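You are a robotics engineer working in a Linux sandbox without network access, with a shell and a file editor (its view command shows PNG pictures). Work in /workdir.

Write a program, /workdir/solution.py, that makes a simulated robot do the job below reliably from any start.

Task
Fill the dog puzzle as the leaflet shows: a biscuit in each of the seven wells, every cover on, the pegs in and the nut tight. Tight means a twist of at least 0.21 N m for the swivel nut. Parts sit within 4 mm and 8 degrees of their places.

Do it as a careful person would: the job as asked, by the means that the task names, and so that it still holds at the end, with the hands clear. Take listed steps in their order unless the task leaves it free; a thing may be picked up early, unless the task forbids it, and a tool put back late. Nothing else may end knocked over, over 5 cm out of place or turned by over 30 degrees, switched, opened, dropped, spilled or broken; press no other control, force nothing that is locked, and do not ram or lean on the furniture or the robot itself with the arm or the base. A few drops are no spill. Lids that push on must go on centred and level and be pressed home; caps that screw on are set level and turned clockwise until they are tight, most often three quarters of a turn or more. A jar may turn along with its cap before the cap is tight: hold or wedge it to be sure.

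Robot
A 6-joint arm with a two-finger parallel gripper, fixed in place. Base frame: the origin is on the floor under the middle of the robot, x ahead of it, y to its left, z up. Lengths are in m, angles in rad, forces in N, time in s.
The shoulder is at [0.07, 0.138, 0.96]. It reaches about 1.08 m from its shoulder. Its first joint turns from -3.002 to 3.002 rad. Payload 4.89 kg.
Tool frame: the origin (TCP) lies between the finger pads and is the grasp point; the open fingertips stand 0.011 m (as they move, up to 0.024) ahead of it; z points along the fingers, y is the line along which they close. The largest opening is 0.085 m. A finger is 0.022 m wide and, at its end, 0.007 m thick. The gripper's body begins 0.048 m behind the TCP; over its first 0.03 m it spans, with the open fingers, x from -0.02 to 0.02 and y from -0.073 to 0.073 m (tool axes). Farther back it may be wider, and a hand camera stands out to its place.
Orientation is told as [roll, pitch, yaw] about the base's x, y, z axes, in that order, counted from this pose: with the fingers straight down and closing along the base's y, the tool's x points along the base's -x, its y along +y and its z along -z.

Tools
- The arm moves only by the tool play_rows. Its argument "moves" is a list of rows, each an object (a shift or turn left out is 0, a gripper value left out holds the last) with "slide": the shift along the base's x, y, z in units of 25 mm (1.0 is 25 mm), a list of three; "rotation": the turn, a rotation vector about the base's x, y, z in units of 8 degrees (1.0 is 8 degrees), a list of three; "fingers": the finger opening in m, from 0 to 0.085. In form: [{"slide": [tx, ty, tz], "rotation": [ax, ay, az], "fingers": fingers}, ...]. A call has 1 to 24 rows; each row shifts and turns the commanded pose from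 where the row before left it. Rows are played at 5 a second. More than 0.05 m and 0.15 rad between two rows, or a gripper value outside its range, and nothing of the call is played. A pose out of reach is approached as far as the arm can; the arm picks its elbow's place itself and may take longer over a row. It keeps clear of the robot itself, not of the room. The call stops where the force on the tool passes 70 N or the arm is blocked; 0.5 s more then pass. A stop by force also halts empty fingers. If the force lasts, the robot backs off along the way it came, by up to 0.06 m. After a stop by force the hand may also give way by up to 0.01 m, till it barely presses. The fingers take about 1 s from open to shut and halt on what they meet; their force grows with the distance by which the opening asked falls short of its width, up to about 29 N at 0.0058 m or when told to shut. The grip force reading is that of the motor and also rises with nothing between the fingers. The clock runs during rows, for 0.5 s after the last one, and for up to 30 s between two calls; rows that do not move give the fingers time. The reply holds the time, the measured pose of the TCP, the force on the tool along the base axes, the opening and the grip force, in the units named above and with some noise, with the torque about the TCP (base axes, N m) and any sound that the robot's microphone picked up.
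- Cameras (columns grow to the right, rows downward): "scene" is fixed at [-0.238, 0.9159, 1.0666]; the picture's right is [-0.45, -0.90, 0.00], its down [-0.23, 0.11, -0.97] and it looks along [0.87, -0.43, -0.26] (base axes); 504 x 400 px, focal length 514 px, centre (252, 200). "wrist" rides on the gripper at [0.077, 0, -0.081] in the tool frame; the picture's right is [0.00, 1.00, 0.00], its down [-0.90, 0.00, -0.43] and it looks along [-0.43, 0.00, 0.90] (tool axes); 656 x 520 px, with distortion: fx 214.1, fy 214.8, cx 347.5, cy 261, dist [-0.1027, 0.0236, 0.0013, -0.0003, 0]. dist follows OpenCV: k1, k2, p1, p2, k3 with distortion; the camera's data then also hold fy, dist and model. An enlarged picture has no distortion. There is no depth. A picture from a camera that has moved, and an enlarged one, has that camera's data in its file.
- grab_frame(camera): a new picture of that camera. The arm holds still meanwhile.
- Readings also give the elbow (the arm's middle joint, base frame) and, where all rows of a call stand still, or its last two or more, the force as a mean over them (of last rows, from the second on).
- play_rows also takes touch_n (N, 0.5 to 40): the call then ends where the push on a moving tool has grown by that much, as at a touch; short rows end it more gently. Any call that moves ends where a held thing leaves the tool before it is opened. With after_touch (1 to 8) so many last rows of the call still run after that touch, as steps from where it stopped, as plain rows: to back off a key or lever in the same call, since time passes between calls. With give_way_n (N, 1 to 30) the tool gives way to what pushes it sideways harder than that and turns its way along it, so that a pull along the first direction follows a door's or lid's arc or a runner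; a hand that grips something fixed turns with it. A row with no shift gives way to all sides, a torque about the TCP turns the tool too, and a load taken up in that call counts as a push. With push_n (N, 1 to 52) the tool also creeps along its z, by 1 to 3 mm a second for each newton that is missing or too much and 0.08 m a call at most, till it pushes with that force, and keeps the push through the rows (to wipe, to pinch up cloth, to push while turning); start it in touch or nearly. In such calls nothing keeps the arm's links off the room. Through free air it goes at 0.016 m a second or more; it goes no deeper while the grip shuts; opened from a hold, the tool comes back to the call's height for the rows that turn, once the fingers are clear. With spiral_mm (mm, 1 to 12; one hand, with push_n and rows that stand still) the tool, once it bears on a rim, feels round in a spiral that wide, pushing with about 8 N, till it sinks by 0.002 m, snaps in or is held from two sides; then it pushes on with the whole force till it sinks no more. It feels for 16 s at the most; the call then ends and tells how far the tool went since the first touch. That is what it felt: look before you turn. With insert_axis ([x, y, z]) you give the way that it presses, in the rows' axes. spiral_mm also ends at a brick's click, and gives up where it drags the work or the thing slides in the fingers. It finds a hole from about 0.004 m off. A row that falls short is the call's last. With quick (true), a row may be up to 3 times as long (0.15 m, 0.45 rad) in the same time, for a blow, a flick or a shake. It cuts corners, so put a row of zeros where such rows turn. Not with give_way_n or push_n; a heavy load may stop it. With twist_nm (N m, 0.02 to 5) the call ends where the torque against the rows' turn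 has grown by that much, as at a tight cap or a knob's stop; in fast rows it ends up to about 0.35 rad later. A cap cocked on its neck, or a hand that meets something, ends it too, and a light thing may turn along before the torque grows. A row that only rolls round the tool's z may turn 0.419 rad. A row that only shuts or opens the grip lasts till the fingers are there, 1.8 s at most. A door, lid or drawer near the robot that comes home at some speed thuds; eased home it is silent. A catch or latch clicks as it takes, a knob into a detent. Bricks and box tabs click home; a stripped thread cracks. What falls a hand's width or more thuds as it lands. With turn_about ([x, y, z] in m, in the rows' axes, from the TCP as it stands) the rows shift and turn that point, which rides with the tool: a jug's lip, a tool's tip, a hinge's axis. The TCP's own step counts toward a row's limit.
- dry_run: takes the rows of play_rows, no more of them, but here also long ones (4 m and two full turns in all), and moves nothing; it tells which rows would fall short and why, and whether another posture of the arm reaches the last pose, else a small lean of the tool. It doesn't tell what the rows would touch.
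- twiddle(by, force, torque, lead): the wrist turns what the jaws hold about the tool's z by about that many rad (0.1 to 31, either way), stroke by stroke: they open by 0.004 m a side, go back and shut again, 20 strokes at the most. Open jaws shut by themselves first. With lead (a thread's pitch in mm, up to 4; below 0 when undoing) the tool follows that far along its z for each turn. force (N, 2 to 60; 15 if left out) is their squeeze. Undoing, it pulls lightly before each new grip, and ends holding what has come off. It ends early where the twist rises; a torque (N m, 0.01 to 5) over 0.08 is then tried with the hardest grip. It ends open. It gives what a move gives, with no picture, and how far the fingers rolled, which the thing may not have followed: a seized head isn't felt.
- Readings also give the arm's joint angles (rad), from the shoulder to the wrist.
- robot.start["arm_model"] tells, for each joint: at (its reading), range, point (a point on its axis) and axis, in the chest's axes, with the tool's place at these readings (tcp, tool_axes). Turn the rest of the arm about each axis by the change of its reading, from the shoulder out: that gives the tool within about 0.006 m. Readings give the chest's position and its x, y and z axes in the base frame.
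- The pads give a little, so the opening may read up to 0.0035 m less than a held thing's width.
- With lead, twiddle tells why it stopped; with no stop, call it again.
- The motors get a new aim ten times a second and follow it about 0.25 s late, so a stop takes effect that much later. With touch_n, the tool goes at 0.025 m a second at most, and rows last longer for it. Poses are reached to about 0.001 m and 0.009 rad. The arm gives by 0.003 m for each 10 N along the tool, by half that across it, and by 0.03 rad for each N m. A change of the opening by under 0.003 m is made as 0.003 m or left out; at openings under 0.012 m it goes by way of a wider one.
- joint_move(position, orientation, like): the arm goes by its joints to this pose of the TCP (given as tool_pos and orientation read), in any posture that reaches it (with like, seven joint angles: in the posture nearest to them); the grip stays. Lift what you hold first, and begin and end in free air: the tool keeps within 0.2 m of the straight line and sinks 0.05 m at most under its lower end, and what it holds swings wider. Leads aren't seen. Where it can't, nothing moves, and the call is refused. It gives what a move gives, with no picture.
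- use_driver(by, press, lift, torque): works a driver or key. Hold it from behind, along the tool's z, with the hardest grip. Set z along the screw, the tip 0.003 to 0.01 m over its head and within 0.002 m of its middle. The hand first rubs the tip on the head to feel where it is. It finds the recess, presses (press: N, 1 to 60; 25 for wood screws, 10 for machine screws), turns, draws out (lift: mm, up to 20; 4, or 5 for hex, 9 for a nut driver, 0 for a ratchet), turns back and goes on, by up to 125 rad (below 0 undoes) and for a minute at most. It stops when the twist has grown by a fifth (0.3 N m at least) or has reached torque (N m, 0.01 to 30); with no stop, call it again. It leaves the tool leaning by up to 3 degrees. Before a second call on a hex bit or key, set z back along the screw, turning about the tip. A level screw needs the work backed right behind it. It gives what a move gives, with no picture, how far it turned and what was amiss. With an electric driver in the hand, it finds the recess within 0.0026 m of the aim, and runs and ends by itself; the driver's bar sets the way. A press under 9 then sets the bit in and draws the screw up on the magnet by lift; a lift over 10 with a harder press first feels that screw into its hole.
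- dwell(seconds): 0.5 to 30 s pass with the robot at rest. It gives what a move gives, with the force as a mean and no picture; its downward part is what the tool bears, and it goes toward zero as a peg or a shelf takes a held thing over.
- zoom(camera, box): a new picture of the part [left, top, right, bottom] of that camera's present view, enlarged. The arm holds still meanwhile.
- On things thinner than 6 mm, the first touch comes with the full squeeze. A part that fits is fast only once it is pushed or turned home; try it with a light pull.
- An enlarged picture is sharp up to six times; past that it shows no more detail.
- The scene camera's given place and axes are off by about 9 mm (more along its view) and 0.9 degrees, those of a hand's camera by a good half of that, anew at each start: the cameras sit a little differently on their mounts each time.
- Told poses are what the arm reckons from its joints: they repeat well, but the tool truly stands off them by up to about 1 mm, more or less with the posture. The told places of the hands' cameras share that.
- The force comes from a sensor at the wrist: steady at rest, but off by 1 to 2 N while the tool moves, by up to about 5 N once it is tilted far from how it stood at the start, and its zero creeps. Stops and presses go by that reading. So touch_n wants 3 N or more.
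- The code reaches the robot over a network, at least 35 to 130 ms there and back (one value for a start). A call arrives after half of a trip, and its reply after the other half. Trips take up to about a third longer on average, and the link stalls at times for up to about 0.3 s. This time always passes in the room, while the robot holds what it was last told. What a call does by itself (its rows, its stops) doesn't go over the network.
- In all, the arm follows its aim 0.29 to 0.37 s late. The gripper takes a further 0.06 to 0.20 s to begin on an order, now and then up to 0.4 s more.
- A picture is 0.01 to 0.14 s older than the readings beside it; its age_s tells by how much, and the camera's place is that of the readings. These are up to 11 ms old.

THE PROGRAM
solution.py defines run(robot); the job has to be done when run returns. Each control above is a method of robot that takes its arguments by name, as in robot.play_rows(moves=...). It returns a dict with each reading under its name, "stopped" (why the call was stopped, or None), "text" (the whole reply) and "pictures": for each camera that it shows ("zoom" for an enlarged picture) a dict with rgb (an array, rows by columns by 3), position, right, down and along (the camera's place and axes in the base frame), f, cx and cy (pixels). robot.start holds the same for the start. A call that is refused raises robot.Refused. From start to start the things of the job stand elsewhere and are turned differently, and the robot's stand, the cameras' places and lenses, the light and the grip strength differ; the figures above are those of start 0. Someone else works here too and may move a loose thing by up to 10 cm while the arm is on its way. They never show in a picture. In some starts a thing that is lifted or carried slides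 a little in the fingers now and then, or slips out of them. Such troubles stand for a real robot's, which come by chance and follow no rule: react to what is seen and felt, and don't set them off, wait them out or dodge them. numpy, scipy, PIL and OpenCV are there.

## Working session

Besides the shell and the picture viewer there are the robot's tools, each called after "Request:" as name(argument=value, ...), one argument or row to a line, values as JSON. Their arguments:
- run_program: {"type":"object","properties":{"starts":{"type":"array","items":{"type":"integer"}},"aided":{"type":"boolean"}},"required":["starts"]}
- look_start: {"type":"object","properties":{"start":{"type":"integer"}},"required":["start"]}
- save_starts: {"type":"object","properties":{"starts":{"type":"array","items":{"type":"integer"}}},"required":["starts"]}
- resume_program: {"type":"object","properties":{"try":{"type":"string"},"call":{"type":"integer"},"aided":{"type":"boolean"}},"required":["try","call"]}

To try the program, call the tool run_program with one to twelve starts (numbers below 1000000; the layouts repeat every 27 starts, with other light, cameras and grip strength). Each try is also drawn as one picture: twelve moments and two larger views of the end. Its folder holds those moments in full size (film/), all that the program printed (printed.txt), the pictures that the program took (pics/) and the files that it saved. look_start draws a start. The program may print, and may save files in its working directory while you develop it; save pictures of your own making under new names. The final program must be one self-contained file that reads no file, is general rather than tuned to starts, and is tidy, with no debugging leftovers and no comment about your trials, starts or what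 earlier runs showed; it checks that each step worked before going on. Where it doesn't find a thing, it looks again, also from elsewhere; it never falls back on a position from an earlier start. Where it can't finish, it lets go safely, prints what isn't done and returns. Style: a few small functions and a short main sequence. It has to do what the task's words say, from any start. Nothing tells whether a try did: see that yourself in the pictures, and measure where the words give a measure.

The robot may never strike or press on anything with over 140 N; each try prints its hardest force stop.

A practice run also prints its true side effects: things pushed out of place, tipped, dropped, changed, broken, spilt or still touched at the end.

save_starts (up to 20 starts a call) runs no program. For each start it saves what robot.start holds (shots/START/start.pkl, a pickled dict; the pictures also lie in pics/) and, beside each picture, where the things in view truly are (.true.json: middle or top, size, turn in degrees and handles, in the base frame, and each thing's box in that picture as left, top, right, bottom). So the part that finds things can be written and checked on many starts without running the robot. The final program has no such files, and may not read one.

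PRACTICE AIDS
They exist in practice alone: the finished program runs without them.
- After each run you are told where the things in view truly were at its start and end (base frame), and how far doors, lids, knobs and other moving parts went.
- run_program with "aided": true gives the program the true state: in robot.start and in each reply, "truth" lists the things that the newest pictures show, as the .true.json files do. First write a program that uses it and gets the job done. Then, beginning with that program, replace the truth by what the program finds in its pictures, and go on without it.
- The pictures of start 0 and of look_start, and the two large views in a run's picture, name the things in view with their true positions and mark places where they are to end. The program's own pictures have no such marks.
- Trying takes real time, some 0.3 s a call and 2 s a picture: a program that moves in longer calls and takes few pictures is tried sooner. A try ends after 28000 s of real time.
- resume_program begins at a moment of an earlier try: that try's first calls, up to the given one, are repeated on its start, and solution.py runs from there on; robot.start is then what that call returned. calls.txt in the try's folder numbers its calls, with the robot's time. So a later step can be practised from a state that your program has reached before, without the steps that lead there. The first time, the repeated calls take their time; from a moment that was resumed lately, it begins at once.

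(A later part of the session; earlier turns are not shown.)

```bash
cd /workdir; cat src/7_plan.py
```

```text
# ---------------------------------------------------------------- choosing grips and ways

OPEN_BY = 14 * MM       # how much wider than a part the fingers come down on it
LET_GO_BY = 6 * MM      # the same when they let go, or have little room
CARRY = 76 * MM         # height over the table that clears all but the leaflet
TURNS = np.arange(-180, 180, 15) * DEG


@dataclass
class Grip:
    cost: float
    frame: np.ndarray       # of the hand, in the part's frame
    width: float


@dataclass
class Plan:
    hand: np.ndarray        # where the part is taken
    opening: float
    width: float
    target: np.ndarray      # the part's pose when it is let go
    direct: bool = False    # whether that is in its slot


def clearance(hand, opening, points):
    """How far the gripper keeps from the points; room underneath it counts four times."""
    local = carry(inverse(hand), points[np.abs(points[:, :2] - hand[:2, 3]).max(1) < 0.19 + 0.15 * tilt_of(hand)])
    boxes = gripper_boxes(opening)
    gaps = np.maximum(boxes[:, 0, None] - local, 0)
    gaps[..., :2] += np.maximum(local[:, :2] - boxes[:, 1, None, :2], 0)
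    return np.sqrt((gaps ** 2 @ [1, 1, 16]).min(initial=1))


def lowest(hand, opening):
    """The height of the gripper's lowest corner."""
    boxes = gripper_boxes(opening)
    return (np.minimum(boxes[:, 0] * hand[2, :3], boxes[:, 1] * hand[2, :3]).sum(1)).min() + hand[2, 3]


class Judge:
    """Tells what speaks against a pose of the hand: 0 is perfect, and infinite will not do."""

    def __init__(self, arm, scene, without=None):
        self.arm, self.table, self.points = arm, scene.table, scene.obstacles(without)
        self.known = {}

    def __call__(self, hand, opening):
        key = (np.round(hand, 4) + 0.0).tobytes(), opening
            self.known[key] = self.weigh(hand, opening)

    def weigh(self, hand, opening):
        arm = self.arm
        if tilt_of(hand) > 57 * DEG or lowest(hand, opening) < self.table + 1.5 * MM:
            return np.inf
        if not (arm.reaches(hand) and arm.reaches(raised(hand, CARRY), 4 * MM)):
            return np.inf
        room = min(clearance(raised(hand, z), opening, self.points) for z in np.arange(0, 0.05 * tilt_of(hand) + MM, 0.012))
        if room < 1.5 * MM or arm.forearm_end(hand)[2] < self.table + 0.125:
            return np.inf
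        return (max(40 * MM / room - 4, 0) + max(0.06 / arm.slack(hand) - 2, 0)
                + 0.8 * abs(arm.roll(hand)) + 3 * tilt_of(hand))


def standing_grips(kind, leans, lifts=(0,)):
    """Grips from above, with the hand leaning by some degrees and higher than usual by some mm."""
    turns, asides = ((0, np.pi), (0, 8, -8, 20, -20)) if kind is BONE else (TURNS, (0, 5, -5))
    for lean, lift, turn, aside in product(leans, lifts, turns, asides):
        pivot = kind.tips + (lift + 5 + max(11 * abs(np.sin(lean * DEG)) - 1.5, 0)) * MM
        frame = pose(z=pivot, yaw=turn) @ pose(aside * MM, pitch=lean * DEG) @ pose(z=fingertips(kind.width) - 5 * MM)
        if kind.tips + lift * MM < kind.height - 3.5 * MM:
            yield Grip(0.4 * abs(lean) + 2 * lift + 10 * abs(aside / asides[1]), frame, kind.width)


def fallen_grips(heights, width, slants, turns=(180, 0), asides=(0,), lifts=(0, 2, 4, 6)):
    """Grips on a fallen peg, whose x axis points down, at some mm up its axis and some degrees off it.

    A turn of 180 degrees has the camera on top once the peg is upright.
    """
    for height, slant, turn, aside, lift in product(heights, slants, turns, asides, lifts):
        frame = pose(-lift * MM, 0, height * MM, pitch=-slant * DEG) @ pose(yaw=turn * DEG)
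        cost = 0.5 * lift + 0.3 * abs(height - 28) + abs(width - 18) / 2 + 15 * (turn == 0 and slant < 60)
        yield Grip(cost, frame @ pose(aside * MM, z=fingertips(width * MM) - 5 * MM), width * MM)


def turns_of(kind):
    """The turns about its axis after which a part looks the same."""
    return [pose(yaw=turn) for turn in (np.arange(0, 2 * np.pi - DEG, kind.period) if kind.period else TURNS)]


def plan(judge, part, grips, targets):
    """The best way to take a part to one of the (cost, pose) targets, or None."""
    least, choice = 80.0, None
    for grip in sorted(grips, key=lambda grip: grip.cost):
        if grip.cost >= least:
            break
        hand = part.frame @ grip.frame
        take_cost, opening = min((grip.cost + more + judge(hand, grip.width + spare), grip.width + spare)
                                 for more, spare in ((0, OPEN_BY), (6, LET_GO_BY)))
        for target_cost, target in targets:
            if take_cost + target_cost < least:
                cost = take_cost + target_cost + judge(target @ grip.frame, grip.width + LET_GO_BY)
                if cost < least:
                    least, choice = cost, Plan(hand, opening, grip.width, target)
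    return choice


def slot_targets(scene, slot):
    """The poses in which a part may be let go at its slot; a biscuit may fall a little farther."""
    heights = (0, 2, 4, 6) if slot.kind is BISCUIT else (0,)
    return [(height * 0.7, scene.board @ raised(slot.entry, height * MM) @ turn)
            for height in heights for turn in turns_of(slot.kind)]


def free_spots(judge, scene, radius):
    """Yields free points of the table, which is known to reach from the board to the leaflet and the parts' old places."""
    known = np.vstack([carry(scene.board, BOARD.solids[0]), carry(scene.leaflet, LEAFLET)] + scene.vacated)
    hull = cv2.convexHull(known[:, :2].astype(np.float32))
    spots = [(x, y) for x, y in product(*(np.arange(line.min(), line.max(), 0.025) for line in known.T[:2]))
             if cv2.pointPolygonTest(hull, (x, y), False) >= 0]
    for spot in spots + [point[:2] for point in scene.vacated]:
        spot = np.r_[spot, scene.table]
        room = np.linalg.norm(judge.points[:, :2] - spot[:2], axis=1).min()
        if room > radius + 8 * MM and not scene.on_tray(spot, radius + 0.05):
            yield spot, max(0.07 - room, 0) * 100


def rest_targets(judge, scene, kind):
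    """Upright poses on the table from which a part is easy to take anew."""
    def ease(spot):
        return judge(pose(*(spot + 0.04 * UP), judge.arm.bearing(spot)), kind.width + OPEN_BY)

    spots = sorted(((cost + ease(spot), spot) for spot, cost in free_spots(judge, scene, kind.radius)), key=itemgetter(0))
    return [(cost, pose(*spot, turn)) for cost, spot in spots[:3] for turn in TURNS]


def lying_targets(judge, scene):
    """Poses on the table for a fallen peg, across the arm's reach, from which it is easy to right."""
    grip, targets = next(fallen_grips([35], 18, [50], [180], lifts=[4])), []
    for (spot, cost), turn in product(free_spots(judge, scene, 0.03), (90, -90)):
        target = pose(*(spot + 9 * MM * UP), judge.arm.bearing(spot) + turn * DEG, 90 * DEG) @ pose(z=-25 * MM)
        targets.append((cost + judge(target @ grip.frame, grip.width + OPEN_BY), target))
    return sorted(targets, key=itemgetter(0))[:12]


def choose_plan(arm, scene, part, slot):
    """A plan that takes a part to its slot, or else to a better place to grip it; None if there is neither."""
    judge, kind = Judge(arm, scene, part), part.kind
    fallen = kind is PEG and tilt_of(part.frame) > 25 * DEG
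    if fallen:
        grips = fallen_grips((32, 35), 18, range(10, 56, 5))
    else:
        grips = standing_grips(kind, [0] if kind is NUT else [0, -4, 4, -8, 8, -12, 12, -17, 17, -22])
    choice = plan(judge, part, [grip for grip in grips if kind is not NUT or not grip.cost], slot_targets(scene, slot))
    if choice:
        return replace(choice, direct=True)
    if fallen:
        slants = range(60, 141, 10)
        grips = chain(fallen_grips((12, 20, 28, 36), 18, slants), fallen_grips([5], 12, slants),
                      fallen_grips([22], 44, [90], (90, -90), (0, 5, -5)))
        return plan(judge, part, grips, lying_targets(judge, scene))
    return plan(judge, part, standing_grips(kind, range(-36, 37, 6), (0, 3, 6)), rest_targets(judge, scene, kind))


def way(arm, scene, goal, z):
    """Poses that lead up to the level z, past the leaflet and on to the goal."""
    def inward(hand, distance):
        toward = arm.base[:2] - hand[:2, 3]
        return pose(*(toward * distance / np.linalg.norm(toward))) @ hand

    start, end = (raised(hand, max(z - hand[2, 3], 0)) for hand in (arm.hand, goal))
    points = scene.leaflet_points()
    options = []
    for detour in (0, 0.05, 0.1, 0.2):
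        stops = [start] + ([inward(start, detour), inward(end, detour)] if detour else []) + [end]
        poses = [hand for a, b in zip(stops, stops[1:]) for hand in arm.path(a, b, 0.02)]
        room = min(clearance(hand, 0.05, points) for hand in poses)
        options.append((stops, (min(arm.slack(hand) for hand in poses) > 2 * MM, min(room, 15 * MM) - detour / 100)))
    return best(options)[0] + [goal]
```

```bash
cd /workdir; cat src/8_job.py
```

```text
# ---------------------------------------------------------------- looking round

def locate_board(arm):
    """Finds the board and calibrates the hand camera on it."""
    z = TABLE_GUESS + BOARD_THICKNESS
    picture = arm.robot.start["pictures"]["scene"]
    hints = [slab[:3, 3] for slab in wooden_slabs(View(picture, white_balance(picture["rgb"])), z)[:2]]
    hints += [carry(pose(*arm.base[:2], z, bearing * DEG), [0.65, 0, 0]) for bearing in (0, 40, -40, 80, -80)]
    for hint in hints:
        arm.move(arm.viewpoint(hint, 0.38, slant=8 * DEG), fingers=0.085)
        arm.balance(hint)
        first = arm.look(hint, 0.24)
        board = find_board(first, z)
        if board is None:
            continue
        views = [first]
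        for turn, slant, aside in ((0, 42, 0), (-75, 32, 0), (0, 8, 0.11), (0, 8, -0.11), (75, 32, 0)):
            arm.move(arm.viewpoint(board[:3, 3], 0.27, turn * DEG, slant * DEG) @ pose(y=aside))
            views.append(arm.look(board[:3, 3], 0.19))
        fix, board, share = calibrate(views, board)
        say("cal", fix[:3, 3] / MM, board[:3, 3], yaw_of(board) / DEG, share)  #dev
        if share > 0.5:
            arm.fix = fix
            return board
    raise Failure("the board was not found")


def sweep(arm, board, bearings, slant=26 * DEG):
    """Yields pictures of the table, near and far, at bearings counted from the board's."""
    middle = np.arctan2(*(board[:2, 3] - arm.base[:2])[::-1])
    for bearing in bearings:
        line = pose(*arm.base[:2], board[2, 3] - BOARD_THICKNESS, middle + bearing * DEG)
        hand = arm.viewpoint(carry(line, [0.74, 0, 0]), 0.48, slant=slant, ahead=11 * DEG)
        arm.move(raised(arm.hand, max(hand[2, 3] - arm.hand[2, 3] - 0.1, 0)), hand, fingers=0.02)
        yield arm.look(carry(line, [0.62, 0, 0]), 0.24)
        yield arm.look(carry(line, [0.84, 0, 0]), 0.28)


def survey(arm):
    board = locate_board(arm)
    views = list(sweep(arm, board, (32, 0, -32)))
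    leaflet = find_leaflet(views, board, arm.base)
    if leaflet is None:
        leaflet = find_leaflet(list(sweep(arm, board, (-18, 0, 18), slant=14 * DEG)), board, arm.base)
    if leaflet is None:
        raise Failure("the leaflet was not found")
    scene = Scene(board, leaflet)
    for view in views:
        scene.update(view)
    scene.tray = [part.middle for part in scene.of_kind(BISCUIT)]
    return scene


# ---------------------------------------------------------------- handling parts

class Handler:
    """Takes parts, carries them and sets them down, and keeps the scene up to date."""

    def __init__(self, arm, scene):
        self.arm, self.scene = arm, scene
        self.held = None        # the part in the hand, with its pose in the hand frame
        self.width = 0.0        # at which it is gripped

    # ---- moving

    def hover(self, hand):
        """The pose above `hand` at which the gripper and its load clear everything."""
        foot = lowest(hand, 0.03)
        if self.held:
            foot = min(foot, carry(hand @ self.held.frame, np.vstack(self.held.kind.solids))[:, 2].min())
        return raised(hand, self.scene.table + CARRY - foot)

    def travel(self, goal, fingers=None):
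        z = max(self.hover(hand)[2, 3] for hand in (self.arm.hand, goal))
        stopped = self.arm.move(*way(self.arm, self.scene, goal, z), fingers=fingers)
        self.check_hold(stopped)
        if stopped:
            raise Setback(f"the arm was stopped ({stopped})")

    def settle(self, goal, within):
        """Goes to a pose and works off the joints' dead band."""
        for _ in range(5):
            self.check_hold(self.arm.move(goal))
            if apart(self.arm.hand, goal) < within:
                break

    def descend(self, z):
        """Goes straight down to the level z, or until the hand feels something; tells how far it fell short."""
        self.check_hold(self.arm.move(raised(self.arm.hand, z - self.arm.hand[2, 3]), touch_n=4, stride=0.004))
        return self.arm.hand[2, 3] - z

    def come_down(self, hand, opening):
        """Brings the empty hand to a pose from above, and notes what it meets on the way."""
        self.travel(self.hover(hand), opening)
        self.settle(self.hover(hand), 0.8 * MM)
        if self.descend(hand[2, 3]) > 3 * MM and self.descend(hand[2, 3]) > 3 * MM:
            corners = block((-8, 8), np.array([-1, 1]) * (opening / 2 / MM + 5), [-fingertips(opening) / MM])
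            self.scene.bumps.append(carry(self.arm.hand, corners))
            raise Setback("the fingers met something on their way down")

    def press(self, force):
        """Pushes down until the hand sinks no more."""
        for _ in range(4):
            before = self.arm.hand[2, 3]
            self.check_hold(self.arm.press(force))
            if self.arm.force[2] > 0.6 * force and before - self.arm.hand[2, 3] < 1 * MM:
                break

    def push(self, start, end, force, part=None):
        """Moves the shut fingertips from one point to another so that their front ends at the second."""
        judge, shift = Judge(self.arm, self.scene, part), end - start
        along = np.arctan2(shift[1], shift[0])
        options = []
        for quarter in range(4):
            for lean in np.array([0, -8, 8, -16, 16, -24, 24]) * DEG:
                hand = pose(*start, along + quarter * np.pi / 2, lean) @ pose(z=fingertips(0))
                hand = pose(*(-12 * MM * shift / np.linalg.norm(shift))) @ raised(hand, start[2] - lowest(hand, 0))
                options.append((hand, -max(judge(pose(*(share * shift)) @ hand, 0) for share in (0, 0.5, 1))))
        hand, merit = best(options)
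        if not np.isfinite(merit):
            raise Setback("there is no room to push")
        self.come_down(hand, 0)
        self.arm.shift(shift, touch_n=force, stride=0.004)
        say("  pushed", (self.arm.hand - hand)[:3, 3] @ shift / np.linalg.norm(shift) / MM - np.linalg.norm(shift) / MM, self.arm.force, tilt_of(hand) / DEG)  #dev
        self.arm.move(pose(*(-3 * MM * shift / np.linalg.norm(shift))) @ self.arm.hand)
        self.arm.move(self.hover(self.arm.hand))

    # ---- holding

    def holding(self):
        return abs(self.arm.opening - self.width) < 3.5 * MM and self.arm.squeeze > 1.5

    def check_hold(self, stopped):
        if self.held and stopped:
            if "force on the tool changed" not in stopped: say("  STOP", stopped)  #dev
            self.arm.play([{}])
        if self.held and not self.holding():
            say("  LOST", self.arm.hand[:3, 3], self.arm.opening / MM, self.arm.squeeze)  #dev
            kind, self.held = self.held.kind, None
            raise Astray(f"the {kind.name} slipped out of the fingers", self.arm.hand[:3, 3].copy())

    def release(self):
        self.held = None
        self.arm.grip(self.width + LET_GO_BY)
        self.arm.move(self.hover(self.arm.hand))

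    # ---- finding

    def go_above(self, point, distance, turn=0.0, slant=10 * DEG):
        hand = self.arm.viewpoint(point, distance, turn, slant)
        self.travel(raised(hand, max(self.hover(hand)[2, 3] - hand[2, 3], 0)), None if self.held else 0.06)

    def view_from_above(self, point, distance, span, turn=0.0, slant=10 * DEG):
        self.go_above(point, distance, turn, slant)
        return self.arm.look(point, span)

    def search(self, kind, point):
        """Looks for a part that has fallen near a point, and if need be all over the table."""
        scene = self.scene
        scene.stray = kind
        views = chain((self.view_from_above(np.r_[point[:2], scene.table], 0.3, 0.17, turn * DEG) for turn in (0, 60, -60)),
                      sweep(self.arm, scene.board, (0, -32, 32, -55, 55)))
        for view in views:
            scene.update(view)
            say("  search", [(round(p.score, 2), np.round(p.middle, 3).tolist()) for p in scene.of_kind(kind)])  #dev
            if sum(part.score > 0.7 for part in scene.of_kind(kind)) >= len(scene.waiting(kind)):
                break

    def choose(self, kind):
        """The part of a kind to take next: a sure one, near the board."""
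        def merit(part):
            doubts = sum(np.linalg.norm(point - part.middle) < 25 * MM for point in self.scene.doubted)
            in_the_way = self.scene.on_board(part.middle)
            return min(part.score, 0.7) - 0.1 * apart(part.frame, self.scene.board) - 0.2 * doubts + 0.1 * in_the_way

        if max(map(merit, self.scene.of_kind(kind)), default=0) < 0.35:
            self.search(kind, self.scene.board[:3, 3])
        if not self.scene.of_kind(kind):
            raise Setback(f"no {kind.name} was found")
        return max(self.scene.of_kind(kind), key=merit)

    def inspect(self, part):
        """Looks for a part from where the hand is and measures it; tells whether it stands as usual."""
        scene, kind = self.scene, part.kind
        for span in (kind.radius + 0.07, 0.2):
            view = self.arm.look(part.middle, span)
            scene.update(view)
            near = [other for other in scene.of_kind(kind) if apart(other.frame, part.frame) < span]
            if near:
                break
        else:
            scene.doubted.append(part.middle)
            raise Setback(f"the {kind.name} is not where it was")
        part = min(near, key=lambda other: apart(other.frame, part.frame) - 0.1 * other.score)
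        views = [view.behind(other.body for other in scene.loose if other is not part and other.score > 0.8)]
        turns = (0, np.pi) if kind is BONE else (0,)
        frame, share = best(measure(views, kind, part.frame @ pose(yaw=turn)) for turn in turns)
        say("  seen", frame[:3, 3], yaw_of(frame) / DEG, part.score, share); dump("seen", self.arm, part)  #dev
        part.frame = frame
        return part, share > 0.72 and tilt_of(frame) < DEG and (kind is not BISCUIT or scene.on_tray(part.middle, 0.012))

    def examine(self, part):
        """Measures a part that may lie any way, from three sides."""
        scene, kind = self.scene, part.kind
        views, patches = [], []
        for turn in np.array([0, 65, -65]) * DEG:
            view = self.view_from_above(part.middle, 0.21, kind.radius + 0.045, turn, 25 * DEG)
            dump("examine", self.arm, part, board=scene.board)  #dev
            explained = scene.explained(view, kind)
            options = [(patch, overlap(view, kind, part.frame, patch)[0]) for mask in painted(view, kind)
                       for patch in blobs(filled(mask & ~explained), 100)]
            if options and best(options)[1] > 0.1:
                views.append(view.behind(other.body for other in scene.covers()))
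                patches.append(best(options)[0])
        frame, share = find_pose(views, kind, patches) if len(views) > 1 else (None, 0)
        if share < 0.45 or frame[2, 3] < scene.table - 0.01:
            scene.doubted.append(part.middle)
            raise Setback(f"what looked like a {kind.name} does not have its shape")
        part.frame, part.score = frame, 1.0
        if not kind.period:
            part.frame = pose(*frame[:3, 3], np.arctan2(frame[1, 2], frame[0, 2]), tilt_of(frame))
        say("  examined", part.frame[:3, 3], yaw_of(part.frame) / DEG, tilt_of(frame) / DEG, share)  #dev

    # ---- taking

    def approach(self, part, slot):
        """Goes over a part and measures it there, following it if it has been moved."""
        for _ in range(3):
            choice = tilt_of(part.frame) < DEG and choose_plan(self.arm, self.scene, part, slot)
            hand = choice.hand if choice else self.arm.viewpoint(part.middle, 0.2, slant=20 * DEG)
            self.travel(self.hover(hand), part.kind.width + OPEN_BY)
            expected = part.frame
            part, usual = self.inspect(part)
            if not usual:
                self.examine(part)
            if not usual or apart(part.frame, expected) < 15 * MM:
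                break
        return part

    def topple(self, part):
        """Tips a squat part that lies on its side back onto its foot."""
        corners = carry(part.frame, np.vstack(part.kind.solids))
        toward = -part.frame[:3, 2] * [1, 1, 0] if tilt_of(part.frame) < 165 * DEG else self.arm.base - part.middle
        toward = np.r_[toward[:2] / np.linalg.norm(toward[:2]), 0]
        point = np.r_[part.middle[:2], corners[:, 2].min() + 0.7 * np.ptp(corners[:, 2])]
        behind = ((corners - point) @ toward).min() - 5 * MM
        self.push(point + behind * toward, point + 0.6 * np.ptp(corners[:, 2]) * toward, 4, part)
        self.search(part.kind, part.middle)

    def take(self, slot):
        """Picks up a part for a slot and tells the plan for it."""
        arm, scene, kind = self.arm, self.scene, slot.kind
        part = self.approach(self.choose(kind), slot)
        if kind is not PEG and tilt_of(part.frame) > 60 * DEG:
            self.topple(part)
            raise Setback(f"the {kind.name} lay on its side")
        choice = choose_plan(arm, scene, part, slot)
        if not choice:
            scene.doubted.append(part.middle)
            scene.bumps.clear()
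            raise Setback(f"the {kind.name} cannot be gripped where it lies")
        self.come_down(choice.hand, choice.opening)
        self.width = choice.width
        arm.grip(kind.shut)
        say("  grip", arm.opening / MM, arm.squeeze, (arm.hand - choice.hand)[:3, 3] / MM, "roll", arm.roll(choice.hand) / DEG, arm.roll(choice.target @ inverse(part.frame) @ choice.hand) / DEG, "lean", tilt_of(choice.hand) / DEG, tilt_of(choice.target @ inverse(part.frame) @ choice.hand) / DEG, choice.direct)  #dev
        if not self.holding():
            arm.grip(choice.opening)
            raise Setback(f"the fingers did not close on the {kind.name}")
        scene.loose.remove(part)
        if kind is not BISCUIT:
            scene.vacated.append(np.r_[part.frame[:2, 3], scene.table])
        self.held = Part(kind, inverse(arm.hand) @ part.frame)
        self.held.frame[1, 3] = (inverse(choice.hand) @ part.frame)[1, 3]
        return choice

    # ---- putting

    def hand_for(self, aim):
        return self.scene.board @ aim @ inverse(self.held.frame)

    def gap(self, aim):
        """How far the held part is above `aim`."""
        return self.arm.hand[2, 3] - self.hand_for(aim)[2, 3]

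    def sight_part(self):
        """Measures how the part sits in the hand."""
        arm, kind = self.arm, self.held.kind
        views = [arm.look(carry(arm.hand, self.held.middle), kind.radius + 0.024)]
        expected = arm.hand @ self.held.frame
        frame, share = measure(views, kind, expected)
        slid, better = best(measure(views, kind, raised(expected, drop * MM), FREE) for drop in (0, -5))
        say("  held", *((np.r_[(inverse(arm.hand) @ f - self.held.frame)[:3, 3] / MM, Rotation.from_matrix((inverse(arm.hand) @ f @ inverse(self.held.frame))[:3, :3]).as_rotvec() / DEG, s]) for f, s in ((frame, share), (slid, better)))); dump("held", arm, Part(kind, expected))  #dev
        if better > share + 0.12:
            frame, share = slid, better
        if share > 0.4:
            self.held.frame = inverse(arm.hand) @ frame

    def sight_board(self, point, least=0.6):
        """Measures the board from where the hand is; tells whether enough of its edges are where they were."""
        arm, scene = self.arm, self.scene
        load = [(arm.hand @ self.held.frame, self.held.kind.solids)] if self.held else []
        view = arm.look(point, 0.15).behind([part.body for part in scene.covers()] + load)
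        board, share = fit([view], BOARD, scene.board, STANDING * [1, 1, 1, 1, 1, 0.2], (6, 3, 1.5, 0.8))
        say("  board", (inverse(scene.board) @ board)[:2, 3] / MM, yaw_of(inverse(scene.board) @ board) / DEG, share)  #dev
        if share > least:
            scene.board = level(board)
        return share > least

    def overlook_board(self):
        """Finds the board, which may have been moved, in a picture from above, and tells that picture."""
        scene = self.scene
        view = self.view_from_above(scene.board[:3, 3], 0.33, 0.24)
        slabs = wooden_slabs(view, scene.board[2, 3])[:1]
        starts = [scene.board] + [slab @ pose(yaw=turn) for slab in slabs for turn in (0, np.pi)]
        board, share = best(fit([view], BOARD, start, STANDING * [8, 8, 1, 1, 1, 1], (20, 12, 6, 3, 2)) for start in starts)
        say("  overlook", (inverse(scene.board) @ board)[:2, 3] / MM, yaw_of(inverse(scene.board) @ board) / DEG, share)  #dev
        if share > 0.45:
            scene.board = level(board)
        return view

    def line_up(self, aim):
        """Brings the held part over `aim` and measures both."""
        for least in (0.62, 0.45, 0.3):
            self.travel(self.hover(self.hand_for(aim)))
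            self.sight_part()
            if self.sight_board((self.scene.board @ aim)[:3, 3], least):
                return
            self.overlook_board()
        raise Setback("the board cannot be made out")

    def put_down(self, target):
        """Sets the held part on a free place."""
        kind, aim = self.held.kind, inverse(self.scene.board) @ target
        self.travel(self.hover(self.hand_for(aim)))
        self.sight_part()
        self.settle(self.hover(self.hand_for(aim)), 2 * MM)
        self.descend(self.hand_for(aim)[2, 3] - 2 * MM)
        say("  put down", (self.arm.hand - self.hand_for(aim))[:3, 3] / MM, self.arm.force)  #dev
        self.release()
        self.scene.stray = kind
        self.scene.loose.append(Part(kind, target))

    def put_aside(self):
        """Gets rid of the held part without letting it fall."""
        judge, grip = Judge(self.arm, self.scene), inverse(self.held.frame)
        targets = rest_targets(judge, self.scene, self.held.kind)
        targets += lying_targets(judge, self.scene) if self.held.kind is PEG else []
        options = [(target, -cost - judge(target @ grip, self.width + LET_GO_BY)) for cost, target in targets]
        here = self.arm.hand @ self.held.frame
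        self.put_down(best(options + [(raised(here, self.scene.table - here[2, 3]), -1000)])[0])

    def seat(self, aim, rim):
        """Lowers the held part to `aim` by sight and then by feel; `rim` is where it could catch."""
        arm, kind = self.arm, self.held.kind
        depth = max(rim - aim[2, 3], 0)
        for _ in range(3):
            self.line_up(aim)
            self.settle(raised(self.hand_for(aim), depth + 5 * MM), (1.2 if kind is BISCUIT else 0.4) * MM)
            self.descend(self.hand_for(aim)[2, 3] - (0 if kind is BISCUIT else 3 * MM))
            say("  down", (arm.hand - self.hand_for(aim))[:3, 3] / MM, arm.force)  #dev
            if kind is not BISCUIT:
                self.press(6)
                if self.gap(aim) > max(depth - 4 * MM, 2.5 * MM) and kind is not SLIDER:
                    self.check_hold(arm.press(9, spiral_mm=3))
                    say("  SPIRAL", (arm.hand - self.hand_for(aim))[:3, 3] / MM, arm.force)  #dev
                if kind not in (NUT, SLIDER) and self.gap(aim) < depth - 3 * MM:
                    self.press(14)
                say("  press", (arm.hand - self.hand_for(aim))[:3, 3] / MM, arm.force)  #dev
            if self.gap(aim) < 3 * MM:
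                return
        raise Setback(f"the {kind.name} does not go in")
```

```bash
cd /workdir; cat src/9_main.py; cat dev/hooks.py dev/drop1.py dev/ed.py dev/lg.sh
```

```text
# ---------------------------------------------------------------- the job

def shows(view, board, slot):
    """Whether a picture shows a slot's part in its place."""
    place = board @ slot.place
    if slot.kind is BISCUIT:
        def inside(radius, z=19):
            return view.cover(place, [ring(radius, z)])

        view = view.behind([(board, FITTINGS)])
        redness = view.log @ np.float32(BISCUIT.contrast) + 0.1 * view.log.mean(2)
        floor, wood = (redness[mask & ~view.hidden] for mask in (inside(15) & inside(7, 11), inside(34) & ~inside(24)))
        say("  well", slot.name, len(floor), len(wood), np.median(floor) - np.median(wood) if min(len(floor), len(wood)) > 40 else None)  #dev
        return min(len(floor), len(wood)) > 40 and np.median(floor) - np.median(wood) > 0.09
    lips = [(board, FITTINGS[2:4])] if slot.kind is SLIDER else []
    frame, share = measure([view.behind(lips)], slot.kind, place)
    say("  placed", slot.name, (inverse(place) @ frame)[:2, 3] / MM, yaw_of(inverse(place) @ frame) / DEG, share)  #dev
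    return share > 0.55 and apart(frame, place) < 2.5 * MM and abs(yaw_of(inverse(place) @ frame)) < 5 * DEG


def in_place(handler, slot):
    """Looks whether a slot is filled: from where the hand is, and if in doubt from other sides."""
    arm, scene, span = handler.arm, handler.scene, slot.kind.radius + 0.03
    for turn in (None, 0, 70):
        if turn == 70:
            handler.overlook_board()
        if turn is not None:
            handler.go_above((scene.board @ slot.place)[:3, 3], 0.19, turn * DEG)
            handler.sight_board((scene.board @ slot.place)[:3, 3])
        view = arm.look((scene.board @ slot.place)[:3, 3], span)
        dump("placed", arm, Part(slot.kind, scene.board @ slot.place), board=scene.board, slot=slot.name)  #dev
        if shows(view, scene.board, slot):
            return True
    return False


def close_slider(handler, slot):
    """Pushes a slider by its knob from the end of its track up to the stop."""
    for force in (3.5, 4.5, 6):
        entry, home = ((handler.scene.board @ frame)[:3, 3] + SLIDER.tips * UP for frame in (slot.entry, slot.place))
        inward = (home - entry) / np.linalg.norm(home - entry)
        handler.push(entry - 16 * MM * inward, home - 6 * MM * inward, force)
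        if in_place(handler, slot):
            return
    raise Failure(f"{slot.name} is stuck in its track")


def tighten(handler, slot):
    """Screws the nut down until it bears the twist without turning."""
    arm, scene = handler.arm, handler.scene
    handler.held, rolled = None, 0.0
    arm.grip(NUT.width + 2 * LET_GO_BY)
    stud = (scene.board @ slot.place)[:2, 3]
    for _ in range(8):
        foot = max(slot.entry[2, 3] - rolled / (2 * np.pi) * PITCH, slot.place[2, 3])
        hand = pose(*stud, scene.board[2, 3] + foot + NUT.tips + fingertips(NUT.width), yaw_of(arm.hand))
        handler.settle(hand, 0.5 * MM)
        reply = arm.note(arm.robot.twiddle(by=31, force=20, torque=TWIST, lead=PITCH / MM))
        rolled += reply["fingers rolled"]
        say("  twiddle", reply["fingers rolled"], reply["strokes"], reply["stopped"], (arm.hand - hand)[:3, 3] / MM, arm.opening / MM)  #dev
        if "twist" in (reply["stopped"] or "") and abs(reply["fingers rolled"]) < 0.5:
            arm.move(handler.hover(arm.hand))
            return
    raise Failure("the nut does not get tight")


def try_slot(handler, slot):
    """One try at getting a part into a slot; it may only get as far as a better place to grip it."""
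    scene = handler.scene
    choice = handler.take(slot)
    if not choice.direct:
        handler.put_down(choice.target)
        return
    handler.seat(inverse(scene.board) @ choice.target, slot.rim)
    if slot.kind is NUT:
        tighten(handler, slot)
    else:
        handler.release()
    if slot.kind is SLIDER:
        close_slider(handler, slot)
    elif not in_place(handler, slot):
        raise Astray(f"the {slot.kind.name} is not in its place", (scene.board @ slot.place)[:3, 3])
    scene.done.append(slot)


def recover(handler, slot, trouble):
    """Frees the hand and finds a part that has gone astray, which may have fallen into its place."""
    scene = handler.scene
    if handler.held:
        handler.put_aside()
    handler.arm.move(handler.hover(handler.arm.hand))
    view = handler.overlook_board()
    if isinstance(trouble, Astray):
        for other in scene.waiting(slot.kind):
            if slot.kind is not NUT and shows(view, scene.board, other) and in_place(handler, other):
                scene.done.append(other)
        handler.search(slot.kind, trouble.point)


def fill(handler, slot):
    """Tries until a slot is filled, recovering from setbacks."""
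    scene, trouble = handler.scene, None
    for _ in range(14):
        say(slot.name, round(handler.arm.clock))  #dev
        try:
            if trouble:
                recover(handler, slot, trouble)
            trouble = None
            if slot not in scene.done:
                try_slot(handler, slot)
        except Setback as setback:
            print(f"{slot.name}: {setback}")
            say(f"  SETBACK {setback}")  #dev
            trouble = setback
        if slot in scene.done:
            scene.forget_strays()
            return
    raise Failure(f"{slot.name} could not be put in")


def work(handler):
    """Fills the slots in their order, then checks that no peg or lid has come out again."""
    scene = handler.scene
    for _ in range(3):
        for slot in in_order(scene):
            fill(handler, slot)
        handler.overlook_board()
        for slot in SLOTS:
            if (slot.kind is PEG or slot.kind in LID_WELLS) and slot in scene.done and not in_place(handler, slot):
                scene.done.remove(slot)
                handler.search(slot.kind, (scene.board @ slot.place)[:3, 3])
        if not in_order(scene):
            return


def in_order(scene):
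    """The empty slots in the leaflet's order; the wells farthest from the biscuits come first."""
    tray = np.median([part.middle for part in scene.of_kind(BISCUIT)] or [scene.board[:3, 3]], axis=0)
    wells = sorted(scene.waiting(BISCUIT), key=lambda slot: -apart(scene.board @ slot.place, pose(*tray)))
    return wells + [slot for slot in SLOTS if slot.kind is not BISCUIT and slot not in scene.done]


def withdraw(handler):
    """Sets down what the hand may still hold and lifts it clear."""
    with suppress(Setback, handler.arm.robot.Refused):
        if handler.held:
            handler.put_aside()
    with suppress(Setback, handler.arm.robot.Refused):
        handler.arm.move(handler.hover(handler.arm.hand))
        handler.go_above(handler.scene.board[:3, 3], 0.3)


def run(robot):
    arm, handler = Arm(robot), None
    try:
        handler = Handler(arm, survey(arm))
        work(handler)
    except (Failure, Setback, robot.Refused) as trouble:
        print(f"Stopped: {trouble}")
    if handler:
        withdraw(handler)
    left = [slot.name for slot in (in_order(handler.scene) if handler else SLOTS)]
    print(f"Not done: {', '.join(left)}." if left else "The puzzle is filled and closed.")


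CAP = 1100
DROPS = {}      # slot name -> how many times its part is let fall on the way
ONLY = None
QUIET = False


def say(*items):
    line = " ".join(str(np.array2string(np.asarray(i), precision=4 if np.abs(i).max() < 1.1 and np.size(i) == 3 and np.abs(i).min() > 0.03 else 2, suppress_small=True) if isinstance(i, (np.ndarray, float, np.floating)) else i) for i in items)
    if QUIET:
        print(line)
    else:
        with open("log.txt", "a") as f:
            print(line, file=f)


def dump(tag, arm, part, log=[], **more):
    import pickle
    log.append(dict(tag=tag, index=arm.count, gains=arm.gains, fix=arm.fix, hand=arm.hand, opening=arm.opening, kind=part.kind.name, frame=part.frame.copy(), **more))
    if not QUIET:
        pickle.dump(log, open("log.pkl", "wb"))


class Recorder:
    def __init__(self, robot):
        import pickle
        self.robot, self.start, self.Refused = robot, robot.start, robot.Refused
        self.file = open("replies.pkl", "wb")
        pickle.dump(dict(robot.start), self.file)

    def __getattr__(self, name):
        import pickle

        def call(**args):
            reply = getattr(self.robot, name)(**args)
            slim = dict(reply)
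            slim["pictures"] = {k: {a: b for a, b in v.items() if a != "rgb"} for k, v in reply.get("pictures", {}).items()}
            pickle.dump((name, args, slim), self.file)
            self.file.flush()
            return reply
        return call


_run, _try_slot, _play, _travel, _note = run, try_slot, Arm.play, Handler.travel, Arm.note
STATE = dict(slot=None, armed=False)


def run(robot):
    STATE["rng"] = np.random.default_rng(int(abs(robot.start["pictures"]["wrist"]["rgb"].sum())) + globals().get("SEED", 0))
    if ONLY:
        SLOTS[:] = [s for s in SLOTS if s.name in ONLY]
    _run(robot if QUIET else Recorder(robot))


def try_slot(handler, slot):
    STATE["slot"] = slot.name
    _try_slot(handler, slot)


def travel(self, goal, fingers=None):
    if self.held and DROPS.get(STATE["slot"], 0) > 0 and apart(goal, self.arm.hand) > 0.03:
        DROPS[STATE["slot"]] -= 1
        STATE["armed"] = self.held.kind
    _travel(self, goal, fingers)


def play(self, rows, **options):
    kind = STATE["armed"]
    if kind:
        STATE["armed"] = False
        k = int(STATE["rng"].integers(1, max(len(rows) - 1, 2)))
        rows = rows[:k + 4]
        rows[k]["fingers"] = float(self.opening + 0.012)
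        _play(self, rows)
        _play(self, [{}, {}])
        _play(self, [{"fingers": kind.shut}])
        say("  INJECTED", k, len(rows))
        return "injected"
    return _play(self, rows, **options)


Handler.travel, Arm.play = travel, play
CAP = 1000
ONLY = ["biscuit 5", "slider 1", "bone", "peg 1", "peg 3", "nut", "hexagonal lid"]
DROPS = {name: 1 for name in ONLY}
def tighten(handler, slot):
    handler.release()
_in_place = in_place
def in_place(handler, slot):
    return slot.kind is NUT or _in_place(handler, slot)
def sub(f,a,b,n=1):
    s=open(f).read(); assert s.count(a)>=1,(f,a); open(f,'w').write(s.replace(a,b,n) if n else s.replace(a,b))
def between(f,a,b,new):
    s=open(f).read(); i=s.index(a); j=s.index(b,i) if b else len(s); open(f,'w').write(s[:i]+new+s[j:])
G,SH,V,SP,A,SC,P,J,M=['/workdir/src/'+n+'.py' for n in '1_geometry 2_shapes 3_vision 4_spot 5_arm 6_scene 7_plan 8_job 9_main'.split()]
#!/bin/bash
# lg.sh RUN FROM [N]
grep -v -e '^  well' -e '^  board' -e INJ -e 'STOP inj' -e 'slipped' -e overlook /workdir/runs/$1/log.txt | sed 's/np.float64//g; s/  */ /g; s/[()]//g' | cut -c1-${W:-150} | sed -n "/^$2/,\$p" | head -${3:-40}
```

```bash
cd /workdir; cat dev/t7.py; ls runs | tail -30 | tr '\n' ' '; echo; python3 - <<'E'
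import re,glob,collections
d=collections.defaultdict(list)
for f in glob.glob('runs/013*/log.txt')+glob.glob('runs/015*/log.txt'):
    cur=None
    for l in open(f):
        if not l.startswith(' '): cur=l.split()[0]
        if l.startswith('  seen'):
            a=l.split(); d[cur].append((float(a[-2]),float(a[-1])))
for k,v in d.items(): print(k, sorted(round(s,2) for s,sh in v if sh>0.72)[:12], '| poor:', sorted(round(s,2) for s,sh in v if sh<=0.72))
E
```

```text
import sys,time; sys.path.insert(0,'/workdir/dev')
from off import *
SL={s.name:s for s in SLOTS}
def case(run):
    arm,board,leaf,loose,done,kn,fr,sn=pickle.load(open(f'/tmp/case_{run}.pkl','rb'))
    sc=Scene(board,leaf); sc.loose=[Part(KN[a],b,c) for a,b,c in loose]; sc.done=[SL[n] for n in done]
    return arm,sc,Part(KN[kn],fr),SL[sn]
if __name__=='__main__':
  for run in ('014_start1','014_start5','014_start6'):
    arm,sc,part,slot=case(run); j=Judge(arm,sc,part)
    gs=list(fallen_grips((32,35),18,range(10,56,5)))
    tk=[g for g in gs if np.isfinite(j(part.frame@g.frame,0.024))]
    pl=[g for g in gs if any(np.isfinite(j(t@g.frame,0.024)) for c,t in slot_targets(sc,slot))]
    print(run,len(gs),len(tk),len(pl),len([g for g in tk if any(g is h for h in pl)]), 'rel yaw',round(wrap(yaw_of(part.frame)-arm.bearing(part.middle))/DEG), np.round(carry(inverse(sc.board),part.middle)/MM))
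    sl=range(40,141,10)
    for nm,gs in (('head',fallen_grips((12,20,28,36),18,sl)),('shank',fallen_grips([5],12,sl)),('ends',fallen_grips([22],44,[90],(90,-90),(0,5,-5)))):
        print(nm,sum(np.isfinite(j(part.frame@g.frame,g.width+0.006)) for g in gs))
008_start18 008_start4 008_start6 008_start8 009_start0 009_start10 009_start12 009_start2 009_start3 009_start5 009_start7 009_start9 010_start7 011_start7 012_start0 012_start2 012_start7 013_start0 013_start2 013_start7 014_start1 014_start3 014_start5 014_start6 015_start1 015_start10 015_start4 015_start6 015_start8 015_start9 
biscuit [0.77, 0.8, 0.83, 0.88, 0.89, 0.9, 0.92, 0.92, 0.92, 0.92, 0.92, 0.93] | poor: []
slider [0.89, 0.89, 0.89, 0.92, 0.94, 0.95, 0.97, 0.97, 0.98, 0.98, 0.98, 0.98] | poor: [0.78, 0.79, 0.79, 0.8, 0.83, 0.86, 0.87, 0.88, 0.88, 0.88, 0.9, 0.91, 0.91, 0.92, 0.97]
bone [0.85, 0.87, 0.88, 0.96, 0.96, 0.96, 0.97, 0.97, 0.97, 0.98, 0.98] | poor: [0.85, 0.92, 0.96]
peg [0.83, 0.83, 0.84, 0.88, 0.91, 0.91, 0.92, 0.92, 0.92, 0.92, 0.93, 0.93] | poor: [0.8, 0.8, 0.8, 0.8, 0.81, 0.81, 0.81, 0.81, 0.81, 0.81, 0.82, 0.83, 0.83, 0.86, 0.87, 0.88, 0.92, 0.97]
nut [0.95, 0.96, 0.96, 0.97, 0.97, 0.97, 0.98, 0.98, 0.98, 1.0] | poor: [0.5, 0.51, 0.51, 0.53, 0.56, 0.56, 0.57, 0.57, 0.65, 0.74, 0.74, 0.75, 0.76, 0.77, 0.77, 0.77, 0.78, 0.83, 0.87, 0.87, 1.0, 1.0]
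round [0.99, 0.99] | poor: []
square [0.93, 0.96] | poor: []
hexagonal [0.96, 0.96, 0.97, 0.97, 0.97, 0.98, 0.98, 1.0, 1.0] | poor: [0.84, 0.85, 0.85, 0.86, 0.88, 0.89, 0.91, 0.93, 1.0, 1.0, 1.0]
```

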